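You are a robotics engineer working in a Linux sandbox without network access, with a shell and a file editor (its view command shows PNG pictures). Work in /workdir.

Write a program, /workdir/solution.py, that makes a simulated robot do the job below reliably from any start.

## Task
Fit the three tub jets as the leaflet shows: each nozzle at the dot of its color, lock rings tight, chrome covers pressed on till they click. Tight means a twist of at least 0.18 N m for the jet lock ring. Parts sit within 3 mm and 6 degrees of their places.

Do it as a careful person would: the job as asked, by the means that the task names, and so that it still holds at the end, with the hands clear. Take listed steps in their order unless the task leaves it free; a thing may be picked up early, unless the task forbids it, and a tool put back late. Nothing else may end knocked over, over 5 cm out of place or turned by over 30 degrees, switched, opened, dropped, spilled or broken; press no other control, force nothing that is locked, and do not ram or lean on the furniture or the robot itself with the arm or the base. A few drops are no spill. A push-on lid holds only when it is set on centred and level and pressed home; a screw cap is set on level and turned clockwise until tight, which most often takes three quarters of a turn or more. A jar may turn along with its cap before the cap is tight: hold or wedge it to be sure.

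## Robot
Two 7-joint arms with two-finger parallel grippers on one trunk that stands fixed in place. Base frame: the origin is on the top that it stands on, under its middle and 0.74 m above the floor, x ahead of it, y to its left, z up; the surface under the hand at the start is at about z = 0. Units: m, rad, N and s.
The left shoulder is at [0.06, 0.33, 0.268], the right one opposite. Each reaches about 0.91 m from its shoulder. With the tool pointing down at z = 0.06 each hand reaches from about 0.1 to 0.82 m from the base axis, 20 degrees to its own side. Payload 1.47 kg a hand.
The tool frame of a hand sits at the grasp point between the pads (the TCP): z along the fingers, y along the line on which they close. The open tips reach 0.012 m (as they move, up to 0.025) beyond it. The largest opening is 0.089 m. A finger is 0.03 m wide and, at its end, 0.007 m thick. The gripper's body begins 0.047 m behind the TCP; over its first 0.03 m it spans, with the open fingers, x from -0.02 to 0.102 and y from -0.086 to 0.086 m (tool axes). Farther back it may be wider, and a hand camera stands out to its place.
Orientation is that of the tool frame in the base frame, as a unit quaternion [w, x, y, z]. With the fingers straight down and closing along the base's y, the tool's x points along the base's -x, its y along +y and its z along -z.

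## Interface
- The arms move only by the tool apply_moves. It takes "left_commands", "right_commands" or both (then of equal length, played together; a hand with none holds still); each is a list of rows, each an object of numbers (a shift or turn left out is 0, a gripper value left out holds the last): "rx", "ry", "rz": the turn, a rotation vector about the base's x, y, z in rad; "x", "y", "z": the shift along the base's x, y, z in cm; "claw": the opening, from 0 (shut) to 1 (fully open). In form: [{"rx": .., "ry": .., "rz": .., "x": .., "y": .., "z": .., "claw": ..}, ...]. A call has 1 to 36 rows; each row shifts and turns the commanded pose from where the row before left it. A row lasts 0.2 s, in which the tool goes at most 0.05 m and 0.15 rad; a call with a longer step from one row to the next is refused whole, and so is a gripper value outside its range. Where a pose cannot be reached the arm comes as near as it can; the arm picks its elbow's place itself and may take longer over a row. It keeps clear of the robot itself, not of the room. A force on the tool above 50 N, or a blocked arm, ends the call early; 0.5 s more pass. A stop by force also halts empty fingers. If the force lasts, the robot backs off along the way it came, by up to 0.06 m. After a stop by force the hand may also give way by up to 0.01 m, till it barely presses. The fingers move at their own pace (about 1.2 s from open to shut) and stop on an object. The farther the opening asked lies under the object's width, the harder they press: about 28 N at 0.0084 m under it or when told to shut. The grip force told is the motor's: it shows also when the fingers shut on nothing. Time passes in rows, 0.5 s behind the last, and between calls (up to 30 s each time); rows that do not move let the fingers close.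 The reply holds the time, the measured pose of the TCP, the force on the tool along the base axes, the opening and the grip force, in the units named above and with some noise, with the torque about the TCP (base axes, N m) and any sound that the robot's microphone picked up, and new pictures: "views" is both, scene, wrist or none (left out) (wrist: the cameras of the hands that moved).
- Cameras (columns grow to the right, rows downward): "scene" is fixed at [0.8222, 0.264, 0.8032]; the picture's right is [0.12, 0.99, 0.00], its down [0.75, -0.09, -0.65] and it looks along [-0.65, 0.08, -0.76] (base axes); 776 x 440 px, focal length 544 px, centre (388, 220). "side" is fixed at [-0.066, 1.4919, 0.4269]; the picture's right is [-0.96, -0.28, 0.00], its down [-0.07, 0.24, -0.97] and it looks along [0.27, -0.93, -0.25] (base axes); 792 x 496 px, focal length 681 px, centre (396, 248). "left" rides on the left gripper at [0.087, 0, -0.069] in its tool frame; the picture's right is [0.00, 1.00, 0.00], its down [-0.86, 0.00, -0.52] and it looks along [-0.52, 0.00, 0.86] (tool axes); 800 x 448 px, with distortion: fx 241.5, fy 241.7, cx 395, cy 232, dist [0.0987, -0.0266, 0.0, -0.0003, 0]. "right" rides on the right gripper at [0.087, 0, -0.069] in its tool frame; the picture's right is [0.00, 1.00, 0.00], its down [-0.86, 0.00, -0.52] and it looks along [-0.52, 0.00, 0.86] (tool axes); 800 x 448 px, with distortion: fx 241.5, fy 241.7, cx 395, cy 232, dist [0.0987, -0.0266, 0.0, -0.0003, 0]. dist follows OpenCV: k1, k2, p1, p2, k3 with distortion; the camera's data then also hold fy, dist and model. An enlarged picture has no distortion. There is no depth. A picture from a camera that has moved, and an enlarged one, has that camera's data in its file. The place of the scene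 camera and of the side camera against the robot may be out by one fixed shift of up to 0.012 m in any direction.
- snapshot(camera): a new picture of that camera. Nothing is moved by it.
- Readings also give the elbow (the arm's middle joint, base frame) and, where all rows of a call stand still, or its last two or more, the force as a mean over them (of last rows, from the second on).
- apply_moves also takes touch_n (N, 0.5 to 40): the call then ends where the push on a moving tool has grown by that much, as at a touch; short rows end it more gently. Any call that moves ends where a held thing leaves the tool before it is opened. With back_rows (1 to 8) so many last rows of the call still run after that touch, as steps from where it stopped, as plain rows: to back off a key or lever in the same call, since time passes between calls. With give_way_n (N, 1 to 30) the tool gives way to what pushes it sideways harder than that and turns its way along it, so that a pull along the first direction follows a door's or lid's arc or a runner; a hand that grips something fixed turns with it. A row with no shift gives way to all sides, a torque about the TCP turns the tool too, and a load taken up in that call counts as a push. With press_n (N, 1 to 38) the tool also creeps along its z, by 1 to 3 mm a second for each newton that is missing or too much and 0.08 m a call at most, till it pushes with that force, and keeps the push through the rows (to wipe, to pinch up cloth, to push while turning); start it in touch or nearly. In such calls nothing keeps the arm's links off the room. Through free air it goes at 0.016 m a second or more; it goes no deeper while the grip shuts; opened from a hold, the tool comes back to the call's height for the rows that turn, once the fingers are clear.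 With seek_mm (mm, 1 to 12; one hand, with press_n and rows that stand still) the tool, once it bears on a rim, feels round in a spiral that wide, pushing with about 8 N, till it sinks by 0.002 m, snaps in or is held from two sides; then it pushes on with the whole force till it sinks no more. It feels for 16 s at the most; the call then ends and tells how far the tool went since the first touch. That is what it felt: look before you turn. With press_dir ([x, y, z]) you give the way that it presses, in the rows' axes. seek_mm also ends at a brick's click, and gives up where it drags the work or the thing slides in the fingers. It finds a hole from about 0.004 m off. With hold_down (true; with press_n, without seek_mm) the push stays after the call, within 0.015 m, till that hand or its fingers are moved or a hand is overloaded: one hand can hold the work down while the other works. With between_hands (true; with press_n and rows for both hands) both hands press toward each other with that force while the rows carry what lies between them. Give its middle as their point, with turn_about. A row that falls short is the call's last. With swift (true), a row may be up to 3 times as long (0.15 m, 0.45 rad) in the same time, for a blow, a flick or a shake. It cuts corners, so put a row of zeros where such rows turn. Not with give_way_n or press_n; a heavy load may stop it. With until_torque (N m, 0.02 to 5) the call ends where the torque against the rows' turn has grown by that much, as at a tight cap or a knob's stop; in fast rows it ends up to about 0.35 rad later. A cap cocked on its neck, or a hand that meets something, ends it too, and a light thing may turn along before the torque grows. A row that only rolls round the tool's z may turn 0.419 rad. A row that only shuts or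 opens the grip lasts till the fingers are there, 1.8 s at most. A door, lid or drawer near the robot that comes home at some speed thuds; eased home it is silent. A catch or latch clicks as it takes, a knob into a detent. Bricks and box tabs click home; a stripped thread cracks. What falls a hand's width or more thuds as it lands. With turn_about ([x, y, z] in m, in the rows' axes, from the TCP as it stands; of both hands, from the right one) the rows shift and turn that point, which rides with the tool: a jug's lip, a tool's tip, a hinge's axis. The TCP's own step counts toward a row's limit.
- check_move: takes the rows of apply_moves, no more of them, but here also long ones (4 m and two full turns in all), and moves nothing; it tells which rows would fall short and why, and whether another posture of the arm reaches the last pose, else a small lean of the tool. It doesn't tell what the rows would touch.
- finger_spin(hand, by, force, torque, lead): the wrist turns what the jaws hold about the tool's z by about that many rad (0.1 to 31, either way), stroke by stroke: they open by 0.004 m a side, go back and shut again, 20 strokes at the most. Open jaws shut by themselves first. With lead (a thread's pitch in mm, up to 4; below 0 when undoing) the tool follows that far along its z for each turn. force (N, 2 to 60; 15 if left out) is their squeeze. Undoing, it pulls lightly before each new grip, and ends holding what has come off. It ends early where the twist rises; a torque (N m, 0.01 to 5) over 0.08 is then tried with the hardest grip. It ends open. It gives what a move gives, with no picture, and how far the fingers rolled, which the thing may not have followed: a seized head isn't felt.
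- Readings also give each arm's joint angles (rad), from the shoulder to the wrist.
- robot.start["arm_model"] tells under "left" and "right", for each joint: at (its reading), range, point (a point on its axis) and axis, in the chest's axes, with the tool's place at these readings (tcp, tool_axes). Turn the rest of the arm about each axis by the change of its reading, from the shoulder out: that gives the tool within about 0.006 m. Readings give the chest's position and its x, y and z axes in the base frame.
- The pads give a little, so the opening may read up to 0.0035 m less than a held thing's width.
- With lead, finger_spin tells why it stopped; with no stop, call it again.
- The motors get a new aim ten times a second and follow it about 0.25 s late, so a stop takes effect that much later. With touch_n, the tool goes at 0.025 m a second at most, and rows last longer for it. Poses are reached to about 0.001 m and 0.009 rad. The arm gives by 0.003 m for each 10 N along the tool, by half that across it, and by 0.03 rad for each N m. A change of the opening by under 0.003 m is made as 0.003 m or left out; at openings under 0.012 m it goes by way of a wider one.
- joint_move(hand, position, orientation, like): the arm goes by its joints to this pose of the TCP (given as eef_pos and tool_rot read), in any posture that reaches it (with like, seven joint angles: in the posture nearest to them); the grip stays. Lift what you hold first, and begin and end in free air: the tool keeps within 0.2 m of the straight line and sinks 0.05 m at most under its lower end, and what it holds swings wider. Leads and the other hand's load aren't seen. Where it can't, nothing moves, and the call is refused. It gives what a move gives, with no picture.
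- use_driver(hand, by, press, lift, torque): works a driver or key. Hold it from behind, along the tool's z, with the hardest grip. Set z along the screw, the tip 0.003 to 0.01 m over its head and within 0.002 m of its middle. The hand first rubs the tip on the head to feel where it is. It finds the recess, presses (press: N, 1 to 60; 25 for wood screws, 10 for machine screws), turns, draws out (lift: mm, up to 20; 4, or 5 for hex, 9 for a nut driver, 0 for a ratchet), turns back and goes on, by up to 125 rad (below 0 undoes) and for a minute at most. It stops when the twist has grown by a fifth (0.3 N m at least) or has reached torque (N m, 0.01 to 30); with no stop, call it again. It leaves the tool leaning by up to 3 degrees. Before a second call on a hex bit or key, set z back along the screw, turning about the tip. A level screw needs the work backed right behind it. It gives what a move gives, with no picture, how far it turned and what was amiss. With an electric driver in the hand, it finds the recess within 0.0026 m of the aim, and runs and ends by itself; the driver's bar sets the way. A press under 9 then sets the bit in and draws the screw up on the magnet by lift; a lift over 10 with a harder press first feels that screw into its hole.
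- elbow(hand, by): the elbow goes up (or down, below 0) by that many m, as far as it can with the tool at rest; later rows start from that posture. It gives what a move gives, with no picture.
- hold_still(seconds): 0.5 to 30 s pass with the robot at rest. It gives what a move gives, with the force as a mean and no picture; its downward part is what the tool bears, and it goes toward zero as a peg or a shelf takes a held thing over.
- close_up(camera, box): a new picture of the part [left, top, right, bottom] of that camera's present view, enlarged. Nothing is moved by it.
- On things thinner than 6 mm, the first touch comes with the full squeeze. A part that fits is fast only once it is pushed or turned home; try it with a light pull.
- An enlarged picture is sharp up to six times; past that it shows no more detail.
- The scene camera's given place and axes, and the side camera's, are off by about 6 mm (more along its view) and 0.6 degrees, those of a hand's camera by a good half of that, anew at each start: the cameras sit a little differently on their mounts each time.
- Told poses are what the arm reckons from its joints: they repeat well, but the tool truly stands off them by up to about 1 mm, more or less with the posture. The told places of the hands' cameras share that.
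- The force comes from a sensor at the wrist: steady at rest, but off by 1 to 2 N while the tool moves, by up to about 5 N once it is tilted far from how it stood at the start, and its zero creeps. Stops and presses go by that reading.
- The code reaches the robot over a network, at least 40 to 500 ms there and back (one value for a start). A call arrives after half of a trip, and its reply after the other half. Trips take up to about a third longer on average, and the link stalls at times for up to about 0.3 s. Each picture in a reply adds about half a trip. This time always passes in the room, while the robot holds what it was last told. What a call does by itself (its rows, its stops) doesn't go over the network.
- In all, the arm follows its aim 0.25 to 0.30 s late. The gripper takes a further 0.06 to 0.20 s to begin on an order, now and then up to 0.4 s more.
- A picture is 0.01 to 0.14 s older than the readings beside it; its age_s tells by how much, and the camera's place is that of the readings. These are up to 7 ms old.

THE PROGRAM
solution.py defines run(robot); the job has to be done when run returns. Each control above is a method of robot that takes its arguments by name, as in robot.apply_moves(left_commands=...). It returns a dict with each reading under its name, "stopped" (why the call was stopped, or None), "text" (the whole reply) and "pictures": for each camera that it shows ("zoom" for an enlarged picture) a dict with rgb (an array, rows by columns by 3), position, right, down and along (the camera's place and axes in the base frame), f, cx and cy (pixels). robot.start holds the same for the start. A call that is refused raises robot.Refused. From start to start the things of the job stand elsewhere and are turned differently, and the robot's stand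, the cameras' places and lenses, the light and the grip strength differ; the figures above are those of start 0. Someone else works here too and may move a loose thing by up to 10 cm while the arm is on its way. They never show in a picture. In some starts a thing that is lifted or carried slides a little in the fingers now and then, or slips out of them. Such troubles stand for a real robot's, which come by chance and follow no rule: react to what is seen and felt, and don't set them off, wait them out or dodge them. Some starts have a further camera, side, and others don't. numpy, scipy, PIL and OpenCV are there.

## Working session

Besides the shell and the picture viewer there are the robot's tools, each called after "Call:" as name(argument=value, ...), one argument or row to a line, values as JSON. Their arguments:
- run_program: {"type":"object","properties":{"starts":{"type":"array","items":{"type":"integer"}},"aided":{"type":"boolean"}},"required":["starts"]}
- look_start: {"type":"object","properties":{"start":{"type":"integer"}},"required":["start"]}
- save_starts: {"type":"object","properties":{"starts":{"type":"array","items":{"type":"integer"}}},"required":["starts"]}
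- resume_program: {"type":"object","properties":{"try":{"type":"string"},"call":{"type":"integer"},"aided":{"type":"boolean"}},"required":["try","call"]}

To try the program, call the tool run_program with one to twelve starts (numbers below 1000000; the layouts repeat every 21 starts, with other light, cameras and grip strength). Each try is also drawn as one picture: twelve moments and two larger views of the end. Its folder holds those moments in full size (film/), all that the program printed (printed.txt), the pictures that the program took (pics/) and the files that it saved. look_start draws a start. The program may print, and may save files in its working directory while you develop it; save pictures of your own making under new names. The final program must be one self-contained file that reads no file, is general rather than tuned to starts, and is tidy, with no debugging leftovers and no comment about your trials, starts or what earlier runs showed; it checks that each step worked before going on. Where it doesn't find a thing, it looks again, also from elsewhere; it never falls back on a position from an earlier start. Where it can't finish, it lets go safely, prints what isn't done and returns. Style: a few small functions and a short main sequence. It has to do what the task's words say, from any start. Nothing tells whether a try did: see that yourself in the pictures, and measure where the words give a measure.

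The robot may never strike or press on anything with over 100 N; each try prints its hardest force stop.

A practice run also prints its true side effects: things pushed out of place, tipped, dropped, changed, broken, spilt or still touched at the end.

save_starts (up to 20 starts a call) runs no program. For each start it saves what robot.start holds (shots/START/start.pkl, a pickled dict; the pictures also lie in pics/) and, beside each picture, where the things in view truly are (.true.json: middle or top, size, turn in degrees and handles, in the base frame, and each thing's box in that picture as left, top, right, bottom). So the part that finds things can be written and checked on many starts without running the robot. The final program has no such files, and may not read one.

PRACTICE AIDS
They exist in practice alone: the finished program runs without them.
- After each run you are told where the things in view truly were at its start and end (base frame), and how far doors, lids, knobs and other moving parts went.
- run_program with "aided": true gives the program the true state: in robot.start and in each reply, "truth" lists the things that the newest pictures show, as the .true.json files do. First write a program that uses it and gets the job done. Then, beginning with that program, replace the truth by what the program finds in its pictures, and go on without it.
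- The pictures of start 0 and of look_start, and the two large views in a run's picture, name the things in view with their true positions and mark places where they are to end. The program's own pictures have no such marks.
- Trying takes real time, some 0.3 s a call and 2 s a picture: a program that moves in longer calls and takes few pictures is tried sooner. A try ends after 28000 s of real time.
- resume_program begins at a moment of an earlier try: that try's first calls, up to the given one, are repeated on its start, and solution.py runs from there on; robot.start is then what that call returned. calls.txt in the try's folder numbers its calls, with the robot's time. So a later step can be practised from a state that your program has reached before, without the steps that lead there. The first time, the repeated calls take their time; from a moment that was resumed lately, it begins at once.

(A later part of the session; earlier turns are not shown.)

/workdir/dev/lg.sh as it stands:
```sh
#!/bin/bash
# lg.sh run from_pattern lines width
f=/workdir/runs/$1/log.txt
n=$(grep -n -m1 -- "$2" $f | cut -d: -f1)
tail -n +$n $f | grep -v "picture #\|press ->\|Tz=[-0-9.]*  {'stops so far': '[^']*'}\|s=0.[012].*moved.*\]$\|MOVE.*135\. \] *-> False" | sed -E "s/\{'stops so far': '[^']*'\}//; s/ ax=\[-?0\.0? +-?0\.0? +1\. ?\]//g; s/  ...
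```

Call:
run_program(
  starts=[31,32,33,34,35,36,37,38,39,40,41],
)

```text
start 31: the program ran to its end; ended at 1043 s after 480 calls; force stops 0; side effects: none; picture: runs/031_start31/film.png
truly, at the start (base frame, m): blue jet nozzle middle [0.164, 0.739, 0.028], turned -111.0 degrees; jet gasket middle [0.213, 0.135, 0.017], turned -90.0 degrees; yellow jet nozzle middle [0.107, 0.557, 0.028], turned -152.0 degrees; jet gasket middle [0.258, 0.05, 0.017], turned -90.0 degrees; grey jet nozzle middle [0.287, 0.582, 0.035], turned -81.0 degrees; jet gasket middle [0.303, 0.135, 0.017], turned -90.0 degrees; jet lock ring middle [0.365, 0.585, 0.015], turned 28.0 degrees; chrome jet cover middle [0.396, 0.29, 0.021], turned -96.0 degrees; jet lock ring middle [0.403, 0.515, 0.015], turned -90.0 degrees; chrome jet cover middle [0.442, 0.181, 0.021], turned -150.0 degrees; jet lock ring middle [0.403, 0.43, 0.015], turned -90.0 degrees; chrome jet cover middle [0.403, 0.1, 0.021], turned -90.0 degrees; teal pajama top middle [0.31, -0.228, 0.022], its own corners (two of the hem, then the upper outer ends) [[0.333, -0.279, 0.003], [0.304, -0.224, 0.002], [0.372, -0.196, 0.001], [0.195, -0.272, 0.002]], the middle of its top edge [0.275, -0.183, 0.002], 22% lying open; folded pajama top middle [0.577, -0.264, 0.031], turned 1.0 degrees; folded pajama top middle [0.576, -0.256, 0.01], turned -1.0 degrees
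truly, at the end (base frame, m): blue jet nozzle middle [0.25, 0.451, 0.067], turned -114.0 degrees; jet gasket middle [0.253, 0.25, 0.059], turned -66.0 degrees; yellow jet nozzle middle [0.252, 0.351, 0.067], turned -179.0 degrees; jet gasket middle [0.252, 0.451, 0.059], turned 1.0 degrees; grey jet nozzle middle [0.253, 0.25, 0.067], turned -108.0 degrees; jet gasket middle [0.252, 0.351, 0.059], turned -38.0 degrees; jet lock ring middle [0.251, 0.451, 0.069], turned 40.0 degrees; chrome jet cover middle [0.253, 0.251, 0.071], turned -63.0 degrees; jet lock ring middle [0.252, 0.351, 0.069], turned -77.0 degrees; chrome jet cover middle [0.252, 0.351, 0.071], turned -48.0 degrees; jet lock ring middle [0.253, 0.251, 0.07], turned -86.0 degrees; chrome jet cover middle [0.252, 0.451, 0.071], turned 18.0 degrees; jet panel middle [0.252, 0.351, 0.039], turned -90.0 degrees; tub jets board middle [0.328, 0.35, 0.007], turned -90.0 degrees; teal pajama top middle [0.31, -0.228, 0.022], its own corners (two of the hem, then the upper outer ends) [[0.333, -0.279, 0.003], [0.304, -0.224, 0.002], [0.372, -0.196, 0.001], [0.195, -0.272, 0.002]], the middle of its top edge [0.275, -0.183, 0.002], 22% lying open; tub jets leaflet middle [0.6, 0.35, 0.133], turned -90.0 degrees

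start 32: the program ran to its end; ended at 1034 s after 484 calls; force stops 0; side effects: none; picture: runs/031_start32/film.png
truly, at the start (base frame, m): blue jet nozzle middle [0.296, 0.672, 0.035], turned -23.0 degrees; jet gasket middle [0.213, 0.135, 0.017], turned -90.0 degrees; yellow jet nozzle middle [0.189, 0.574, 0.035], turned -44.0 degrees; jet gasket middle [0.258, 0.05, 0.017], turned -90.0 degrees; grey jet nozzle middle [0.267, 0.553, 0.035], turned -107.0 degrees; jet gasket middle [0.303, 0.135, 0.017], turned -90.0 degrees; jet lock ring middle [0.403, 0.6, 0.015], turned -90.0 degrees; chrome jet cover middle [0.428, 0.305, 0.021], turned -72.0 degrees; jet lock ring middle [0.386, 0.494, 0.015], turned 78.0 degrees; chrome jet cover middle [0.386, 0.219, 0.021], turned 160.0 degrees; jet lock ring middle [0.364, 0.4, 0.015], turned -175.0 degrees; chrome jet cover middle [0.428, 0.032, 0.021], turned 96.0 degrees; tub jets leaflet middle [0.6, 0.35, 0.133], turned -90.0 degrees; jet panel middle [0.253, 0.35, 0.039], turned -90.0 degrees; tub jets board middle [0.328, 0.35, 0.007], turned -90.0 degrees; teal pajama top middle [0.31, -0.228, 0.022], its own corners (two of the hem, then the upper outer ends) [[0.333, -0.279, 0.003], [0.304, -0.224, 0.002], [0.372, -0.196, 0.001], [0.195, -0.272, 0.002]], the middle of its top edge [0.275, -0.183, 0.002], 22% lying open
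truly, at the end (base frame, m): blue jet nozzle middle [0.253, 0.45, 0.067], turned -5.0 degrees; jet gasket middle [0.253, 0.25, 0.059], turned -55.0 degrees; yellow jet nozzle middle [0.252, 0.35, 0.067], turned -52.0 degrees; jet gasket middle [0.253, 0.451, 0.059], turned -1.0 degrees; grey jet nozzle middle [0.252, 0.251, 0.067], turned -143.0 degrees; jet gasket middle [0.253, 0.35, 0.06], turned -28.0 degrees; jet lock ring middle [0.253, 0.45, 0.069], turned -55.0 degrees; chrome jet cover middle [0.253, 0.35, 0.071], turned 21.0 degrees; jet lock ring middle [0.253, 0.35, 0.069], turned 96.0 degrees; chrome jet cover middle [0.253, 0.25, 0.071], turned -157.0 degrees; jet lock ring middle [0.252, 0.25, 0.069], turned -170.0 degrees; chrome jet cover middle [0.253, 0.45, 0.071], turned -147.0 degrees; jet panel middle [0.253, 0.35, 0.039], turned -90.0 degrees; tub jets board middle [0.328, 0.35, 0.007], turned -90.0 degrees; teal pajama top middle [0.31, -0.228, 0.022], its own corners (two of the hem, then the upper outer ends) [[0.333, -0.279, 0.003], [0.304, -0.224, 0.002], [0.372, -0.196, 0.001], [0.195, -0.272, 0.002]], the middle of its top edge [0.275, -0.183, 0.002], 22% lying open; tub jets leaflet middle [0.6, 0.35, 0.133], turned -90.0 degrees

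start 33: the program ran to its end; ended at 950 s after 459 calls; force stops 0; side effects: none; picture: runs/031_start33/film.png
truly, at the start (base frame, m): blue jet nozzle middle [0.234, 0.638, 0.035], turned -11.0 degrees; jet gasket middle [0.213, 0.135, 0.017], turned -90.0 degrees; yellow jet nozzle middle [0.109, 0.53, 0.028], turned 115.0 degrees; jet gasket middle [0.258, 0.05, 0.017], turned -90.0 degrees; grey jet nozzle middle [0.26, 0.584, 0.035], turned 103.0 degrees; jet gasket middle [0.303, 0.135, 0.017], turned -90.0 degrees; jet lock ring middle [0.403, 0.6, 0.015], turned -90.0 degrees; chrome jet cover middle [0.376, 0.296, 0.021], turned 8.0 degrees; jet lock ring middle [0.403, 0.515, 0.015], turned -90.0 degrees; chrome jet cover middle [0.403, 0.19, 0.021], turned -90.0 degrees; jet lock ring middle [0.421, 0.426, 0.015], turned -24.0 degrees; chrome jet cover middle [0.379, 0.08, 0.021], turned -117.0 degrees; teal pajama top middle [0.31, -0.228, 0.022], its own corners (two of the hem, then the upper outer ends) [[0.333, -0.279, 0.003], [0.304, -0.224, 0.002], [0.372, -0.196, 0.001], [0.195, -0.272, 0.002]], the middle of its top edge [0.275, -0.183, 0.002], 22% lying open; jet panel middle [0.253, 0.35, 0.039], turned -90.0 degrees; tub jets leaflet middle [0.604, 0.346, 0.133], turned -90.0 degrees; tub jets board middle [0.328, 0.35, 0.007], turned -90.0 degrees
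truly, at the end (base frame, m): blue jet nozzle middle [0.252, 0.45, 0.067], turned 6.0 degrees; jet gasket middle [0.249, 0.25, 0.059], turned -57.0 degrees; yellow jet nozzle middle [0.25, 0.35, 0.067], turned 89.0 degrees; jet gasket middle [0.253, 0.451, 0.059], turned -2.0 degrees; grey jet nozzle middle [0.248, 0.249, 0.067], turned 76.0 degrees; jet gasket middle [0.251, 0.35, 0.059], turned -29.0 degrees; jet lock ring middle [0.252, 0.45, 0.069], turned -52.0 degrees; chrome jet cover middle [0.248, 0.25, 0.071], turned 43.0 degrees; jet lock ring middle [0.25, 0.35, 0.069], turned -77.0 degrees; chrome jet cover middle [0.251, 0.35, 0.071], turned -17.0 degrees; jet lock ring middle [0.248, 0.25, 0.069], turned -19.0 degrees; chrome jet cover middle [0.252, 0.45, 0.071], turned 0.0 degrees; jet panel middle [0.25, 0.35, 0.039], turned -91.0 degrees; tub jets board middle [0.328, 0.35, 0.007], turned -90.0 degrees; teal pajama top middle [0.31, -0.228, 0.022], its own corners (two of the hem, then the upper outer ends) [[0.333, -0.279, 0.003], [0.304, -0.224, 0.002], [0.372, -0.196, 0.001], [0.195, -0.272, 0.002]], the middle of its top edge [0.275, -0.183, 0.002], 22% lying open; tub jets leaflet middle [0.604, 0.346, 0.133], turned -90.0 degrees

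start 34: the program ran to its end; ended at 1174 s after 523 calls; force stops 0; side effects: none; picture: runs/031_start34/film.png
truly, at the start (base frame, m): blue jet nozzle middle [0.234, 0.646, 0.035], turned 127.0 degrees; jet gasket middle [0.213, 0.135, 0.017], turned -90.0 degrees; yellow jet nozzle middle [0.108, 0.558, 0.028], turned -89.0 degrees; jet gasket middle [0.258, 0.05, 0.017], turned -90.0 degrees; grey jet nozzle middle [0.328, 0.585, 0.035], turned 27.0 degrees; jet gasket middle [0.303, 0.135, 0.017], turned -90.0 degrees; jet lock ring middle [0.421, 0.59, 0.015], turned 90.0 degrees; chrome jet cover middle [0.43, 0.279, 0.021], turned -73.0 degrees; jet lock ring middle [0.403, 0.515, 0.015], turned -90.0 degrees; chrome jet cover middle [0.374, 0.197, 0.021], turned 3.0 degrees; jet lock ring middle [0.403, 0.43, 0.015], turned -90.0 degrees; chrome jet cover middle [0.422, 0.053, 0.021], turned 3.0 degrees; tub jets leaflet middle [0.6, 0.35, 0.133], turned -90.0 degrees; jet panel middle [0.253, 0.35, 0.039], turned -90.0 degrees; tub jets board middle [0.328, 0.35, 0.007], turned -90.0 degrees; teal pajama top middle [0.31, -0.228, 0.022], its own corners (two of the hem, then the upper outer ends) [[0.333, -0.279, 0.003], [0.304, -0.224, 0.002], [0.372, -0.196, 0.001], [0.195, -0.272, 0.002]], the middle of its top edge [0.275, -0.183, 0.002], 22% lying open
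truly, at the end (base frame, m): blue jet nozzle middle [0.253, 0.45, 0.067], turned 147.0 degrees; jet gasket middle [0.254, 0.25, 0.059], turned -66.0 degrees; yellow jet nozzle middle [0.253, 0.351, 0.067], turned -117.0 degrees; jet gasket middle [0.254, 0.451, 0.059], turned -1.0 degrees; grey jet nozzle middle [0.253, 0.251, 0.067], turned 12.0 degrees; jet gasket middle [0.254, 0.351, 0.059], turned -38.0 degrees; jet lock ring middle [0.253, 0.451, 0.069], turned 119.0 degrees; chrome jet cover middle [0.253, 0.351, 0.071], turned 18.0 degrees; jet lock ring middle [0.253, 0.351, 0.069], turned -77.0 degrees; chrome jet cover middle [0.253, 0.251, 0.071], turned 47.0 degrees; jet lock ring middle [0.253, 0.251, 0.069], turned -91.0 degrees; chrome jet cover middle [0.253, 0.451, 0.071], turned 120.0 degrees; jet panel middle [0.253, 0.351, 0.039], turned -90.0 degrees; tub jets board middle [0.328, 0.35, 0.007], turned -90.0 degrees; teal pajama top middle [0.31, -0.228, 0.022], its own corners (two of the hem, then the upper outer ends) [[0.333, -0.279, 0.003], [0.304, -0.224, 0.002], [0.372, -0.196, 0.001], [0.195, -0.272, 0.002]], the middle of its top edge [0.275, -0.183, 0.002], 22% lying open; tub jets leaflet middle [0.6, 0.35, 0.133], turned -90.0 degrees

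start 35: the program ran to its end; ended at 1021 s after 476 calls; force stops 0; side effects: none; picture: runs/031_start35/film.png
truly, at the start (base frame, m): blue jet nozzle middle [0.248, 0.692, 0.035], turned 112.0 degrees; jet gasket middle [0.213, 0.135, 0.017], turned -90.0 degrees; yellow jet nozzle middle [0.107, 0.585, 0.014], turned -93.0 degrees; jet gasket middle [0.258, 0.05, 0.017], turned -90.0 degrees; grey jet nozzle middle [0.266, 0.567, 0.035], turned -2.0 degrees; jet gasket middle [0.303, 0.135, 0.017], turned -90.0 degrees; jet lock ring middle [0.403, 0.6, 0.015], turned -90.0 degrees; chrome jet cover middle [0.403, 0.28, 0.021], turned -90.0 degrees; jet lock ring middle [0.418, 0.534, 0.015], turned -81.0 degrees; chrome jet cover middle [0.394, 0.197, 0.021], turned -4.0 degrees; jet lock ring middle [0.361, 0.439, 0.015], turned 137.0 degrees; chrome jet cover middle [0.386, 0.098, 0.021], turned 3.0 degrees; teal pajama top middle [0.31, -0.228, 0.022], its own corners (two of the hem, then the upper outer ends) [[0.333, -0.279, 0.003], [0.304, -0.224, 0.002], [0.372, -0.196, 0.001], [0.195, -0.272, 0.002]], the middle of its top edge [0.275, -0.183, 0.002], 22% lying open; tub jets leaflet middle [0.6, 0.35, 0.133], turned -90.0 degrees; jet panel middle [0.253, 0.35, 0.039], turned -90.0 degrees; tub jets board middle [0.328, 0.35, 0.007], turned -90.0 degrees
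truly, at the end (base frame, m): blue jet nozzle middle [0.253, 0.45, 0.067], turned 130.0 degrees; jet gasket middle [0.253, 0.25, 0.059], turned -67.0 degrees; yellow jet nozzle middle [0.253, 0.35, 0.067], turned -61.0 degrees; jet gasket middle [0.253, 0.35, 0.059], turned -26.0 degrees; grey jet nozzle middle [0.253, 0.25, 0.067], turned -27.0 degrees; jet gasket middle [0.253, 0.45, 0.059], turned -13.0 degrees; jet lock ring middle [0.252, 0.35, 0.069], turned -79.0 degrees; chrome jet cover middle [0.252, 0.45, 0.071], turned -4.0 degrees; jet lock ring middle [0.252, 0.45, 0.069], turned -81.0 degrees; chrome jet cover middle [0.253, 0.25, 0.071], turned 70.0 degrees; jet lock ring middle [0.252, 0.25, 0.069], turned 157.0 degrees; chrome jet cover middle [0.252, 0.35, 0.071], turned 95.0 degrees; jet panel middle [0.252, 0.35, 0.039], turned -90.0 degrees; tub jets board middle [0.328, 0.35, 0.007], turned -90.0 degrees; teal pajama top middle [0.31, -0.228, 0.022], its own corners (two of the hem, then the upper outer ends) [[0.333, -0.279, 0.003], [0.304, -0.224, 0.002], [0.372, -0.196, 0.001], [0.195, -0.272, 0.002]], the middle of its top edge [0.275, -0.183, 0.002], 22% lying open; tub jets leaflet middle [0.6, 0.35, 0.133], turned -90.0 degrees

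start 36: the program ran to its end; ended at 929 s after 438 calls; force stops 0; side effects: none; picture: runs/031_start36/film.png
truly, at the start (base frame, m): blue jet nozzle middle [0.32, 0.528, 0.035], turned -47.0 degrees; jet gasket middle [0.213, 0.035, 0.017], turned -90.0 degrees; yellow jet nozzle middle [0.2, 0.477, 0.035], turned -173.0 degrees; jet gasket middle [0.258, -0.05, 0.017], turned -90.0 degrees; grey jet nozzle middle [0.271, 0.44, 0.035], turned -104.0 degrees; jet gasket middle [0.303, 0.035, 0.017], turned -90.0 degrees; jet lock ring middle [0.403, 0.5, 0.015], turned -90.0 degrees; chrome jet cover middle [0.425, 0.201, 0.021], turned -53.0 degrees; jet lock ring middle [0.434, 0.416, 0.015], turned 14.0 degrees; chrome jet cover middle [0.375, 0.075, 0.021], turned 79.0 degrees; jet lock ring middle [0.41, 0.301, 0.015], turned -1.0 degrees; chrome jet cover middle [0.434, -0.01, 0.021], turned 75.0 degrees; tub jets leaflet middle [0.6, 0.25, 0.133], turned -90.0 degrees; tub jets board middle [0.328, 0.25, 0.007], turned -90.0 degrees; jet panel middle [0.253, 0.25, 0.039], turned -90.0 degrees
truly, at the end (base frame, m): blue jet nozzle middle [0.251, 0.349, 0.067], turned -38.0 degrees; jet gasket middle [0.252, 0.349, 0.059], turned -38.0 degrees; yellow jet nozzle middle [0.252, 0.249, 0.067], turned 161.0 degrees; jet gasket middle [0.252, 0.149, 0.059], turned -75.0 degrees; grey jet nozzle middle [0.252, 0.15, 0.067], turned 159.0 degrees; jet gasket middle [0.252, 0.249, 0.059], turned -66.0 degrees; jet lock ring middle [0.252, 0.149, 0.069], turned -126.0 degrees; chrome jet cover middle [0.251, 0.349, 0.071], turned 28.0 degrees; jet lock ring middle [0.251, 0.249, 0.069], turned -13.0 degrees; chrome jet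 cover middle [0.251, 0.249, 0.071], turned 143.0 degrees; jet lock ring middle [0.251, 0.349, 0.069], turned 42.0 degrees; chrome jet cover middle [0.252, 0.149, 0.071], turned 118.0 degrees; jet panel middle [0.251, 0.249, 0.039], turned -90.0 degrees; tub jets board middle [0.328, 0.25, 0.007], turned -90.0 degrees; teal pajama top middle [0.31, -0.328, 0.022], its own corners (two of the hem, then the upper outer ends) [[0.333, -0.379, 0.003], [0.304, -0.324, 0.002], [0.372, -0.296, 0.001], [0.195, -0.372, 0.002]], the middle of its top edge [0.275, -0.283, 0.002], 22% lying open; tub jets leaflet middle [0.6, 0.25, 0.133], turned -90.0 degrees

start 37: the program ran to its end; ended at 1024 s after 457 calls; force stops 0; side effects: none; picture: runs/031_start37/film.png
truly, at the start (base frame, m): blue jet nozzle middle [0.212, 0.765, 0.028], turned -131.0 degrees; jet gasket middle [0.213, 0.135, 0.017], turned -90.0 degrees; yellow jet nozzle middle [0.187, 0.6, 0.035], turned -125.0 degrees; jet gasket middle [0.258, 0.05, 0.017], turned -90.0 degrees; grey jet nozzle middle [0.327, 0.595, 0.035], turned 125.0 degrees; jet gasket middle [0.303, 0.135, 0.017], turned -90.0 degrees; jet lock ring middle [0.403, 0.6, 0.015], turned -90.0 degrees; chrome jet cover middle [0.37, 0.303, 0.021], turned 103.0 degrees; jet lock ring middle [0.435, 0.524, 0.015], turned 49.0 degrees; chrome jet cover middle [0.416, 0.199, 0.021], turned -43.0 degrees; jet lock ring middle [0.436, 0.433, 0.015], turned -62.0 degrees; chrome jet cover middle [0.405, 0.069, 0.021], turned 163.0 degrees; tub jets leaflet middle [0.6, 0.35, 0.133], turned -90.0 degrees; jet panel middle [0.253, 0.35, 0.039], turned -90.0 degrees; tub jets board middle [0.328, 0.35, 0.007],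 turned -90.0 degrees; teal pajama top middle [0.31, -0.228, 0.022], its own corners (two of the hem, then the upper outer ends) [[0.333, -0.279, 0.003], [0.304, -0.224, 0.002], [0.372, -0.196, 0.001], [0.195, -0.272, 0.002]], the middle of its top edge [0.275, -0.183, 0.002], 22% lying open
truly, at the end (base frame, m): blue jet nozzle middle [0.251, 0.45, 0.067], turned -124.0 degrees; jet gasket middle [0.253, 0.25, 0.059], turned -67.0 degrees; yellow jet nozzle middle [0.252, 0.35, 0.067], turned -127.0 degrees; jet gasket middle [0.252, 0.451, 0.059], turned -3.0 degrees; grey jet nozzle middle [0.252, 0.25, 0.067], turned 110.0 degrees; jet gasket middle [0.252, 0.351, 0.059], turned -38.0 degrees; jet lock ring middle [0.251, 0.45, 0.069], turned -60.0 degrees; chrome jet cover middle [0.252, 0.25, 0.071], turned 120.0 degrees; jet lock ring middle [0.252, 0.35, 0.069], turned 42.0 degrees; chrome jet cover middle [0.252, 0.35, 0.071], turned 28.0 degrees; jet lock ring middle [0.252, 0.25, 0.069], turned -98.0 degrees; chrome jet cover middle [0.252, 0.451, 0.071], turned -73.0 degrees; jet panel middle [0.252, 0.35, 0.039], turned -90.0 degrees; tub jets board middle [0.328, 0.35, 0.007], turned -90.0 degrees; teal pajama top middle [0.31, -0.228, 0.022], its own corners (two of the hem, then the upper outer ends) [[0.333, -0.279, 0.003], [0.304, -0.224, 0.002], [0.372, -0.196, 0.001], [0.195, -0.272, 0.002]], the middle of its top edge [0.275, -0.183, 0.002], 22% lying open; tub jets leaflet middle [0.6, 0.35, 0.133], turned -90.0 degrees

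start 38: the program ran to its end; ended at 1279 s after 518 calls; force stops 0; side effects: none; picture: runs/031_start38/film.png
truly, at the start (base frame, m): blue jet nozzle middle [0.304, 0.756, 0.028], turned 101.0 degrees; jet gasket middle [0.213, 0.135, 0.017], turned -90.0 degrees; yellow jet nozzle middle [0.209, 0.544, 0.035], turned 122.0 degrees; jet gasket middle [0.258, 0.05, 0.017], turned -90.0 degrees; grey jet nozzle middle [0.267, 0.594, 0.035], turned 110.0 degrees; jet gasket middle [0.303, 0.135, 0.017], turned -90.0 degrees; jet lock ring middle [0.419, 0.581, 0.015], turned 84.0 degrees; chrome jet cover middle [0.429, 0.266, 0.021], turned 165.0 degrees; jet lock ring middle [0.403, 0.515, 0.015], turned -90.0 degrees; chrome jet cover middle [0.382, 0.16, 0.021], turned -98.0 degrees; jet lock ring middle [0.403, 0.43, 0.015], turned -90.0 degrees; chrome jet cover middle [0.424, 0.075, 0.021], turned -87.0 degrees; jet panel middle [0.253, 0.35, 0.039], turned -90.0 degrees; tub jets board middle [0.328, 0.35, 0.007], turned -90.0 degrees; tub jets leaflet middle [0.6, 0.35, 0.133], turned -90.0 degrees; teal pajama top middle [0.31, -0.228, 0.022], its own corners (two of the hem, then the upper outer ends) [[0.333, -0.279, 0.003], [0.304, -0.224, 0.002], [0.372, -0.196, 0.001], [0.195, -0.272, 0.002]], the middle of its top edge [0.275, -0.183, 0.002], 22% lying open
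truly, at the end (base frame, m): blue jet nozzle middle [0.254, 0.45, 0.067], turned 121.0 degrees; jet gasket middle [0.255, 0.451, 0.059], turned -1.0 degrees; yellow jet nozzle middle [0.254, 0.35, 0.067], turned 95.0 degrees; jet gasket middle [0.254, 0.25, 0.059], turned -55.0 degrees; grey jet nozzle middle [0.254, 0.251, 0.067], turned 90.0 degrees; jet gasket middle [0.255, 0.351, 0.059], turned -27.0 degrees; jet lock ring middle [0.254, 0.25, 0.069], turned 68.0 degrees; chrome jet cover middle [0.254, 0.45, 0.071], turned -88.0 degrees; jet lock ring middle [0.254, 0.35, 0.069], turned -87.0 degrees; chrome jet cover middle [0.254, 0.35, 0.071], turned -18.0 degrees; jet lock ring middle [0.254, 0.45, 0.069], turned -41.0 degrees; chrome jet cover middle [0.254, 0.25, 0.071], turned -33.0 degrees; jet panel middle [0.254, 0.35, 0.039], turned -90.0 degrees; tub jets board middle [0.329, 0.35, 0.007], turned -90.0 degrees; teal pajama top middle [0.31, -0.228, 0.022], its own corners (two of the hem, then the upper outer ends) [[0.333, -0.279, 0.003], [0.304, -0.224, 0.002], [0.372, -0.196, 0.001], [0.195, -0.272, 0.002]], the middle of its top edge [0.275, -0.183, 0.002], 22% lying open; tub jets leaflet middle [0.6, 0.35, 0.133], turned -90.0 degrees

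start 39: the program ran to its end; ended at 1072 s after 501 calls; force stops 0; side effects: none; picture: runs/031_start39/film.png
truly, at the start (base frame, m): blue jet nozzle middle [0.229, 0.617, 0.035], turned 51.0 degrees; jet gasket middle [0.213, 0.135, 0.017], turned -90.0 degrees; yellow jet nozzle middle [0.116, 0.603, 0.028], turned 140.0 degrees; jet gasket middle [0.258, 0.05, 0.017], turned -90.0 degrees; grey jet nozzle middle [0.221, 0.547, 0.035], turned -27.0 degrees; jet gasket middle [0.303, 0.135, 0.017], turned -90.0 degrees; jet lock ring middle [0.403, 0.6, 0.015], turned -90.0 degrees; chrome jet cover middle [0.365, 0.289, 0.021], turned -99.0 degrees; jet lock ring middle [0.418, 0.518, 0.015], turned -61.0 degrees; chrome jet cover middle [0.417, 0.167, 0.021], turned -164.0 degrees; jet lock ring middle [0.403, 0.43, 0.015], turned -90.0 degrees; chrome jet cover middle [0.416, 0.074, 0.021], turned 32.0 degrees; tub jets leaflet middle [0.6, 0.35, 0.133], turned -90.0 degrees; jet panel middle [0.253, 0.35, 0.039], turned -90.0 degrees; tub jets board middle [0.328, 0.35, 0.007], turned -90.0 degrees; teal pajama top middle [0.31, -0.228, 0.022], its own corners (two of the hem, then the upper outer ends) [[0.333, -0.279, 0.003], [0.304, -0.224, 0.002], [0.372, -0.196, 0.001], [0.195, -0.272, 0.002]], the middle of its top edge [0.275, -0.183, 0.002], 22% lying open
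truly, at the end (base frame, m): blue jet nozzle middle [0.253, 0.451, 0.067], turned 69.0 degrees; jet gasket middle [0.253, 0.25, 0.059], turned -56.0 degrees; yellow jet nozzle middle [0.253, 0.35, 0.067], turned 112.0 degrees; jet gasket middle [0.254, 0.451, 0.059], turned -1.0 degrees; grey jet nozzle middle [0.253, 0.25, 0.067], turned -83.0 degrees; jet gasket middle [0.254, 0.35, 0.059], turned -28.0 degrees; jet lock ring middle [0.253, 0.45, 0.069], turned -56.0 degrees; chrome jet cover middle [0.253, 0.25, 0.071], turned -66.0 degrees; jet lock ring middle [0.253, 0.35, 0.069], turned -48.0 degrees; chrome jet cover middle [0.253, 0.35, 0.071], turned -91.0 degrees; jet lock ring middle [0.253, 0.25, 0.069], turned -89.0 degrees; chrome jet cover middle [0.253, 0.45, 0.071], turned 150.0 degrees; jet panel middle [0.253, 0.35, 0.039], turned -90.0 degrees; tub jets board middle [0.328, 0.35, 0.007], turned -90.0 degrees; teal pajama top middle [0.31, -0.228, 0.022], its own corners (two of the hem, then the upper outer ends) [[0.333, -0.279, 0.003], [0.304, -0.224, 0.002], [0.372, -0.196, 0.001], [0.195, -0.272, 0.002]], the middle of its top edge [0.275, -0.183, 0.002], 22% lying open; tub jets leaflet middle [0.6, 0.35, 0.133], turned -90.0 degrees

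start 40: the program ran to its end; ended at 1208 s after 522 calls; force stops 0; side effects: none; picture: runs/031_start40/film.png
truly, at the start (base frame, m): blue jet nozzle middle [0.276, 0.751, 0.014], turned -5.0 degrees; jet gasket middle [0.213, 0.135, 0.017], turned -90.0 degrees; yellow jet nozzle middle [0.117, 0.508, 0.014], turned -92.0 degrees; jet gasket middle [0.258, 0.05, 0.017], turned -90.0 degrees; grey jet nozzle middle [0.308, 0.602, 0.035], turned -79.0 degrees; jet gasket middle [0.303, 0.135, 0.017], turned -90.0 degrees; jet lock ring middle [0.405, 0.573, 0.015], turned -78.0 degrees; chrome jet cover middle [0.443, 0.279, 0.021], turned -31.0 degrees; jet lock ring middle [0.397, 0.497, 0.015], turned 85.0 degrees; chrome jet cover middle [0.403, 0.19, 0.021], turned -90.0 degrees; jet lock ring middle [0.394, 0.414, 0.015], turned 0.0 degrees; chrome jet cover middle [0.414, 0.059, 0.021], turned -38.0 degrees; jet panel middle [0.253, 0.35, 0.039], turned -90.0 degrees; tub jets leaflet middle [0.6, 0.35, 0.133], turned -90.0 degrees; tub jets board middle [0.328, 0.35, 0.007], turned -90.0 degrees; folded pajama top middle [0.577, -0.264, 0.031], turned 1.0 degrees
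truly, at the end (base frame, m): blue jet nozzle middle [0.252, 0.451, 0.067], turned -148.0 degrees; jet gasket middle [0.252, 0.25, 0.059], turned -67.0 degrees; yellow jet nozzle middle [0.252, 0.351, 0.067], turned -96.0 degrees; jet gasket middle [0.253, 0.35, 0.06], turned -27.0 degrees; grey jet nozzle middle [0.252, 0.25, 0.067], turned -105.0 degrees; jet gasket middle [0.253, 0.451, 0.059], turned -13.0 degrees; jet lock ring middle [0.252, 0.35, 0.069], turned -58.0 degrees; chrome jet cover middle [0.252, 0.45, 0.071], turned 96.0 degrees; jet lock ring middle [0.252, 0.45, 0.069], turned 126.0 degrees; chrome jet cover middle [0.252, 0.25, 0.071], turned -42.0 degrees; jet lock ring middle [0.252, 0.25, 0.069], turned 5.0 degrees; chrome jet cover middle [0.252, 0.35, 0.071], turned 53.0 degrees; jet panel middle [0.252, 0.35, 0.039], turned -90.0 degrees; tub jets board middle [0.328, 0.35, 0.007], turned -90.0 degrees; teal pajama top middle [0.31, -0.228, 0.022], its own corners (two of the hem, then the upper outer ends) [[0.333, -0.279, 0.003], [0.304, -0.224, 0.002], [0.372, -0.196, 0.001], [0.195, -0.272, 0.002]], the middle of its top edge [0.275, -0.183, 0.002], 22% lying open; tub jets leaflet middle [0.6, 0.35, 0.133], turned -90.0 degrees

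start 41: the program ran to its end; ended at 1080 s after 493 calls; force stops 0; side effects: none; picture: runs/031_start41/film.png
truly, at the start (base frame, m): blue jet nozzle middle [0.356, 0.659, 0.028], turned 39.0 degrees; jet gasket middle [0.213, 0.035, 0.017], turned -90.0 degrees; yellow jet nozzle middle [0.243, 0.446, 0.035], turned -46.0 degrees; jet gasket middle [0.258, -0.05, 0.017], turned -90.0 degrees; grey jet nozzle middle [0.324, 0.475, 0.035], turned -90.0 degrees; jet gasket middle [0.303, 0.035, 0.017], turned -90.0 degrees; jet lock ring middle [0.403, 0.5, 0.015], turned -90.0 degrees; chrome jet cover middle [0.443, 0.2, 0.021], turned 154.0 degrees; jet lock ring middle [0.414, 0.43, 0.015], turned 165.0 degrees; chrome jet cover middle [0.417, 0.084, 0.021], turned -121.0 degrees; jet lock ring middle [0.428, 0.338, 0.015], turned 31.0 degrees; chrome jet cover middle [0.437, -0.004, 0.021], turned -165.0 degrees; tub jets leaflet middle [0.6, 0.25, 0.133], turned -90.0 degrees; jet panel middle [0.253, 0.25, 0.039], turned -90.0 degrees; tub jets board middle [0.328, 0.25, 0.007], turned -90.0 degrees
truly, at the end (base frame, m): blue jet nozzle middle [0.253, 0.35, 0.067], turned 38.0 degrees; jet gasket middle [0.254, 0.35, 0.059], turned -38.0 degrees; yellow jet nozzle middle [0.254, 0.25, 0.067], turned -103.0 degrees; jet gasket middle [0.254, 0.15, 0.059], turned -75.0 degrees; grey jet nozzle middle [0.254, 0.15, 0.067], turned -115.0 degrees; jet gasket middle [0.254, 0.25, 0.059], turned -66.0 degrees; jet lock ring middle [0.254, 0.15, 0.069], turned -126.0 degrees; chrome jet cover middle [0.254, 0.35, 0.071], turned -104.0 degrees; jet lock ring middle [0.254, 0.25, 0.069], turned 112.0 degrees; chrome jet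 cover middle [0.254, 0.25, 0.071], turned -67.0 degrees; jet lock ring middle [0.254, 0.35, 0.069], turned 74.0 degrees; chrome jet cover middle [0.254, 0.15, 0.071], turned -121.0 degrees; jet panel middle [0.254, 0.25, 0.039], turned -90.0 degrees; tub jets board middle [0.328, 0.25, 0.007], turned -90.0 degrees; teal pajama top middle [0.31, -0.328, 0.022], its own corners (two of the hem, then the upper outer ends) [[0.333, -0.379, 0.003], [0.304, -0.324, 0.002], [0.372, -0.296, 0.001], [0.195, -0.372, 0.002]], the middle of its top edge [0.275, -0.283, 0.002], 22% lying open; tub jets leaflet middle [0.6, 0.25, 0.133], turned -90.0 degrees
```

```bash
cd /workdir && python3 dev/sum.py 031 | cut -c1-400
```

```text
031_start31 1042.5s | @0: scanx10 | yellow nozzle@61: easex2 | blue nozzle@88: easex2 | grey gasket@115: MOVEFAILx1 | blue gasket@194: MOVEFAILx1 centrex1 | blue ring@331: takex2 | grey cover@376: MOVEFAILx1 | yellow cover@408: MOVEFAILx1 | blue cover@440: easex3 MOVEFAILx2 popx1
031_start32 1033.8s | @0: scanx15 | grey gasket@121: MOVEFAILx1 | blue gasket@199: NOSETx1 centrex1 | grey cover@364: MOVEFAILx1 | yellow cover@396: easex3 MOVEFAILx2 popx1 | blue cover@435: scanx9 MOVEFAILx1
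031_start33 949.9s | @0: scanx10 | grey gasket@111: MOVEFAILx1 centrex1 | yellow gasket@175: MOVEFAILx1 | grey cover@362: MOVEFAILx1 | blue cover@426: MOVEFAILx1
031_start34 1173.8s | @0: scanx10 | grey gasket@111: MOVEFAILx1 centrex1 | yellow gasket@176: MOVEFAILx1 centrex1 | blue gasket@240: MOVEFAILx1 centrex1 | grey cover@414: MOVEFAILx1 | yellow cover@446: MOVEFAILx1 | blue cover@478: scanx7
031_start35 1021.1s | @0: scanx10 | yellow nozzle@86: stand_upx2 takex3 put_downx2 | grey gasket@146: MOVEFAILx1 | blue gasket@185: MOVEFAILx1 | grey cover@372: easex3 MOVEFAILx1 popx1 | blue cover@411: MOVEFAILx1
031_start36 929.1s | grey nozzle@70: easex2 | blue gasket@97: scanx5 | yellow gasket@144: MOVEFAILx1 | grey gasket@183: MOVEFAILx1 | blue cover@330: MOVEFAILx1 | yellow cover@362: MOVEFAILx1 | grey cover@394: easex3 MOVEFAILx1 popx1
031_start37 1023.9s | @0: scanx19 | blue nozzle@104: easex2 | grey gasket@131: MOVEFAILx1 | blue gasket@210: NOSETx1 | grey cover@360: MOVEFAILx1 | yellow cover@392: MOVEFAILx1 | blue cover@424: MOVEFAILx1
031_start38 1278.6s | @0: scanx7 | yellow nozzle@55: easex2 | grey nozzle@82: easex2 | blue gasket@109: MOVEFAILx1 centrex1 | yellow gasket@173: centrex1 | grey gasket@236: centrex1 | blue cover@408: MOVEFAILx1 | grey cover@472: scanx4 easex3 MOVEFAILx1 popx1
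031_start39 1071.8s | @0: scanx7 | grey gasket@106: MOVEFAILx1 | yellow gasket@145: centrex1 | blue gasket@209: MOVEFAILx1 centrex1 | grey ring@273: fingex2 | yellow ring@319: fingex2 | grey cover@402: MOVEFAILx1 | yellow cover@434: MOVEFAILx1 | blue cover@468: MOVEFAILx1
031_start40 1207.5s | @0: scanx7 | grey nozzle@32: easex2 | blue nozzle@58: stand_upx2 takex3 put_downx2 easex2 | yellow nozzle@120: stand_upx2 takex3 put_downx2 | grey gasket@184: MOVEFAILx1 | blue gasket@225: MOVEFAILx1 | yellow gasket@266: MOVEFAILx1 | grey cover@413: MOVEFAILx1 | blue cover@445: MOVEFAILx1 | yellow cover@477: scanx7 MOVEFAILx1
031_start41 1079.5s | @0: scanx9 | blue nozzle@35: easex2 | blue gasket@111: MOVEFAILx1 | yellow gasket@150: MOVEFAILx1 centrex1 | grey gasket@214: MOVEFAILx1 centrex1 | yellow ring@315: MOVEFAILx1 | blue cover@387: easex3 MOVEFAILx2 | yellow cover@426: MOVEFAILx1 | grey cover@458: MOVEFAILx1
```

```bash
cd /workdir
rm -rf dev/src031; cp -r src dev/src031
dev/lg.sh 031_start31 "mount blue cover" 30 140 | tail -17; echo; dev/lg.sh 031_start35 "mount grey cover" 30 140 | sed -n 13,26p; echo; grep -h "MOVE" runs/031_start3[1-4]/log.txt | sed -E 's/ +/ /g' | head -12
```

```text
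454 fit <stem [250.7 450.6 69.5] s=0.58> moved [-0.2 0.4 0.]
455 fit <cover [244.5 411. 113.8] s=0.53> moved [0.2 -0.1 -0.7]
455 fit <cover [244.5 410.8 113.8] s=0.54> moved [0.2 -0.3 -0.8]
455 in_hand -> [0.2 -0.1 -25.2]
457 apply 3 p=[251.5 450.7 84.2] w=0.0547 ff=27.5 F=[1.6, 0.1, -4.1] row 20: touch 
458 apply ease p=[251.2 450.4 82.9] w=0.0547 ff=27.4 F=[2.7, 0.0, 2.8] 
458 set_on -> True
465 apply 4 p=[251. 450.4 110.7] w=0.0245 ff=0.2 F=[-1.1, -0.1, 0.6] row 12: touch 
465 press (cover) -> 0.0014
466 apply ease p=[252.9 450.5 110.2] w=0.0191 ff=3.5 F=[-4.9, -5.2, 19.2] {'heard': 'snap'}
472 apply 4 p=[251.2 450.5 110.6] w=0.0245 ff=0.1 F=[-1.5, -0.3, 2.4] row 12: touch {'heard': 'pop'}
472 press (cover) -> 0.0013
473 apply ease p=[252.2 453. 110.] w=0.0205 ff=2.0 F=[-12.6, -0.1, 28.7] {'heard': 'snap'}
479 apply 4 p=[250.9 451.1 110.] w=0.0241 ff=0.3 F=[-0.9, -0.4, 0.8] row 12: touch 
479 press (cover) -> 0.0007
479 mount -> True
480 end cpu 35

387 in_hand -> [-0.2 -0.3 -24.8]
389 apply 3 p=[251.9 250.5 86.6] w=0.0568 ff=27.0 F=[-0.5, -0.8, 1.8] row 20: touch 
390 apply ease p=[252.4 249.2 82.9] w=0.0568 ff=26.7 F=[-1.0, -0.5, 6.2] 
390 set_on -> True
397 apply 4 p=[251.8 249.3 110.7] w=0.024 ff=0.0 F=[0.3, -1.0, 1.2] row 11: touch 
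397 press (cover) -> 0.0014
398 apply ease p=[252.7 248.3 109.6] w=0.0248 ff=3.4 F=[-7.2, 0.8, 20.4] {'heard': 'snap'}
404 apply 4 p=[252.1 249.4 109.7] w=0.0237 ff=0.0 F=[0.4, -1.2, 0.6] row 13: touch {'heard': 'pop'}
404 press (cover) -> 0.0004
405 apply ease p=[254.4 249.8 108.7] w=0.024 ff=0.0 F=[-6.1, 5.9, 25.5] {'heard': 'snap'}
406 apply p=[252.1 249.6 122.2] w=0.0237 ff=0.0 F=[0.3, -1.1, 0.4] row 2: LEFT 
411 apply 4 p=[251.1 249.6 109.5] w=0.0237 ff=0.1 F=[-0.3, -1.2, 1.5] row 12: touch 
411 press (cover) -> 0.0002
411 mount -> True

139 [ 244.7] MOVE [253.3 249.2 135. ] -> False
219 [ 373.1] MOVE [254.1 450.5 135. ] -> False
403 [ 904.2] MOVE [254. 248.3 135. ] -> False
435 [ 960.0] MOVE [253.2 349.3 135. ] -> False
467 [1016.3] MOVE [252.9 450.5 135. ] -> False
474 [1030.9] MOVE [252.2 453. 135. ] -> False
145 [ 255.6] MOVE [255. 249.9 135. ] -> False
391 [ 873.4] MOVE [253.7 248.2 135. ] -> False
423 [ 928.5] MOVE [255.1 349.3 135. ] -> False
430 [ 943.1] MOVE [255.1 351.7 135. ] -> False
478 [1022.2] MOVE [253.8 451.2 135. ] -> False
135 [ 223.2] MOVE [253.9 249.4 135. ] -> False
```

```bash
cd /workdir && dev/lg.sh 031_start39 "mount grey lock" 28 200 | tail -12; echo; dev/lg.sh 031_start32 "mount blue gasket" 26 140 | tail -19; echo; dev/lg.sh 031_start37 "mount blue gasket" 20 140 | tail -12
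```

```text
297 apply 4 p=[253.2 249.9 108.3] w=0.0237 ff=0.1 F=[0.0, 0.4, 0.9] row 8: touch 
297 press (lock ring) -> 0.0073
302 apply 5 p=[254. 249.8 96.8] w=0.0576 ff=0.2 F=[0.3, 0.3, 0.2] 
303 finge p=[253. 249.9 90.8] w=0.0705 ff=0.0 F=[0.8, 0.4, 0.1] {'fingers rolled': 18.675, 'strokes': 7}
308 apply 4 p=[253.3 250. 102.4] w=0.0237 ff=0.0 F=[0.6, 0.4, 1.2] row 12: touch 
308 press (lock ring) -> 0.0014
313 apply 5 p=[253.4 250. 90.7] w=0.0576 ff=0.0 F=[0.6, 0.1, 0.3] 
314 finge p=[253.5 249.9 90.8] w=0.0708 ff=0.1 F=[0.7, -0.1, 0.3] the twist at the wrist rose to the torque asked for {'fingers rolled': 0.14, 'strokes': 3}
319 apply 4 p=[253.8 249.7 102.3] w=0.024 ff=0.1 F=[0.7, 0.2, 0.9] row 12: touch 
319 press (lock ring) -> 0.0013
319 mount -> True
319 mount yellow lock ring

211 take -> <gasket [258.2 49.8 14.3] s=0.71 bar=-0.03>
211 set_on blue <gasket [258.2 49.8 14.3] s=0.71 bar=-0.03> 0
215 fit <stem [253.6 450.8 69.5] s=0.58> moved [0.4 0.5 0.]
217 apply 3 p=[254.1 450.6 105.7] w=0.0331 ff=0.0 F=[-0.2, -0.2, -0.8] row 8: LEFT 
218 apply 3 p=[253.8 450.6 104.7] w=0.0331 ff=0.0 F=[-0.3, 0.0, -0.6] 
222 set_on -> False
231 apply 4 p=[253.8 451.2 99.4] w=0.0404 ff=0.1 F=[-0.4, -0.2, 0.1] row 6: touch 
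231 press (gasket) -> 0.0137
231 centre <stem [253.6 450.8 69.5] s=0.83> gasket 0.0590
236 apply 5 p=[253.9 450.9 82.5] w=0.0724 ff=0.1 F=[-0.4, -0.1, -0.6] 
237 apply p=[253.1 450.8 82.7] w=0.0488 ff=1.9 F=[-2.8, 0.5, -0.1] 
243 apply 5 p=[253.1 450.6 82.2] w=0.0728 ff=0.1 F=[-0.3, -0.1, -0.6] 
244 apply p=[253.1 450.4 82.2] w=0.0497 ff=1.8 F=[-0.3, -0.9, -0.3] 
245 centre -> None
250 apply 20 p=[254.9 451. 86.2] w=0.0396 ff=0.2 F=[-0.4, -0.7, 1.1] row 16: touch 
250 press (gasket, 20, 0.8000) -> 0.0005
256 apply 20 p=[253.8 451.6 86.2] w=0.0396 ff=0.1 F=[0.0, -0.6, 1.1] row 15: touch 
256 press (gasket, 20, -0.8000) -> 0.0005
256 mount -> True

222 set_on blue <gasket [257.3 50.2 13.1] s=0.70 bar=-0.00> 0
226 fit <stem [252.9 449.9 69.5] s=0.56> moved [-0.4 0.3 0.]
228 apply 3 p=[252.8 449.9 104.8] w=0.0336 ff=0.1 F=[0.2, -0.6, -0.4] 
232 set_on -> False
241 apply 4 p=[253.6 449.5 97.6] w=0.0396 ff=0.1 F=[0.4, -0.4, -0.8] row 6: touch 
241 press (gasket) -> 0.0119
246 apply 20 p=[253.2 450.1 86.2] w=0.0396 ff=0.6 F=[0.9, -0.7, 0.8] row 16: touch 
246 press (gasket, 20, 0.8000) -> 0.0005
251 apply 20 p=[252.7 451. 86.1] w=0.0396 ff=0.4 F=[0.1, -0.7, 0.9] row 15: touch 
251 press (gasket, 20, -0.8000) -> 0.0004
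251 mount -> True
251 mount grey lock ring
```

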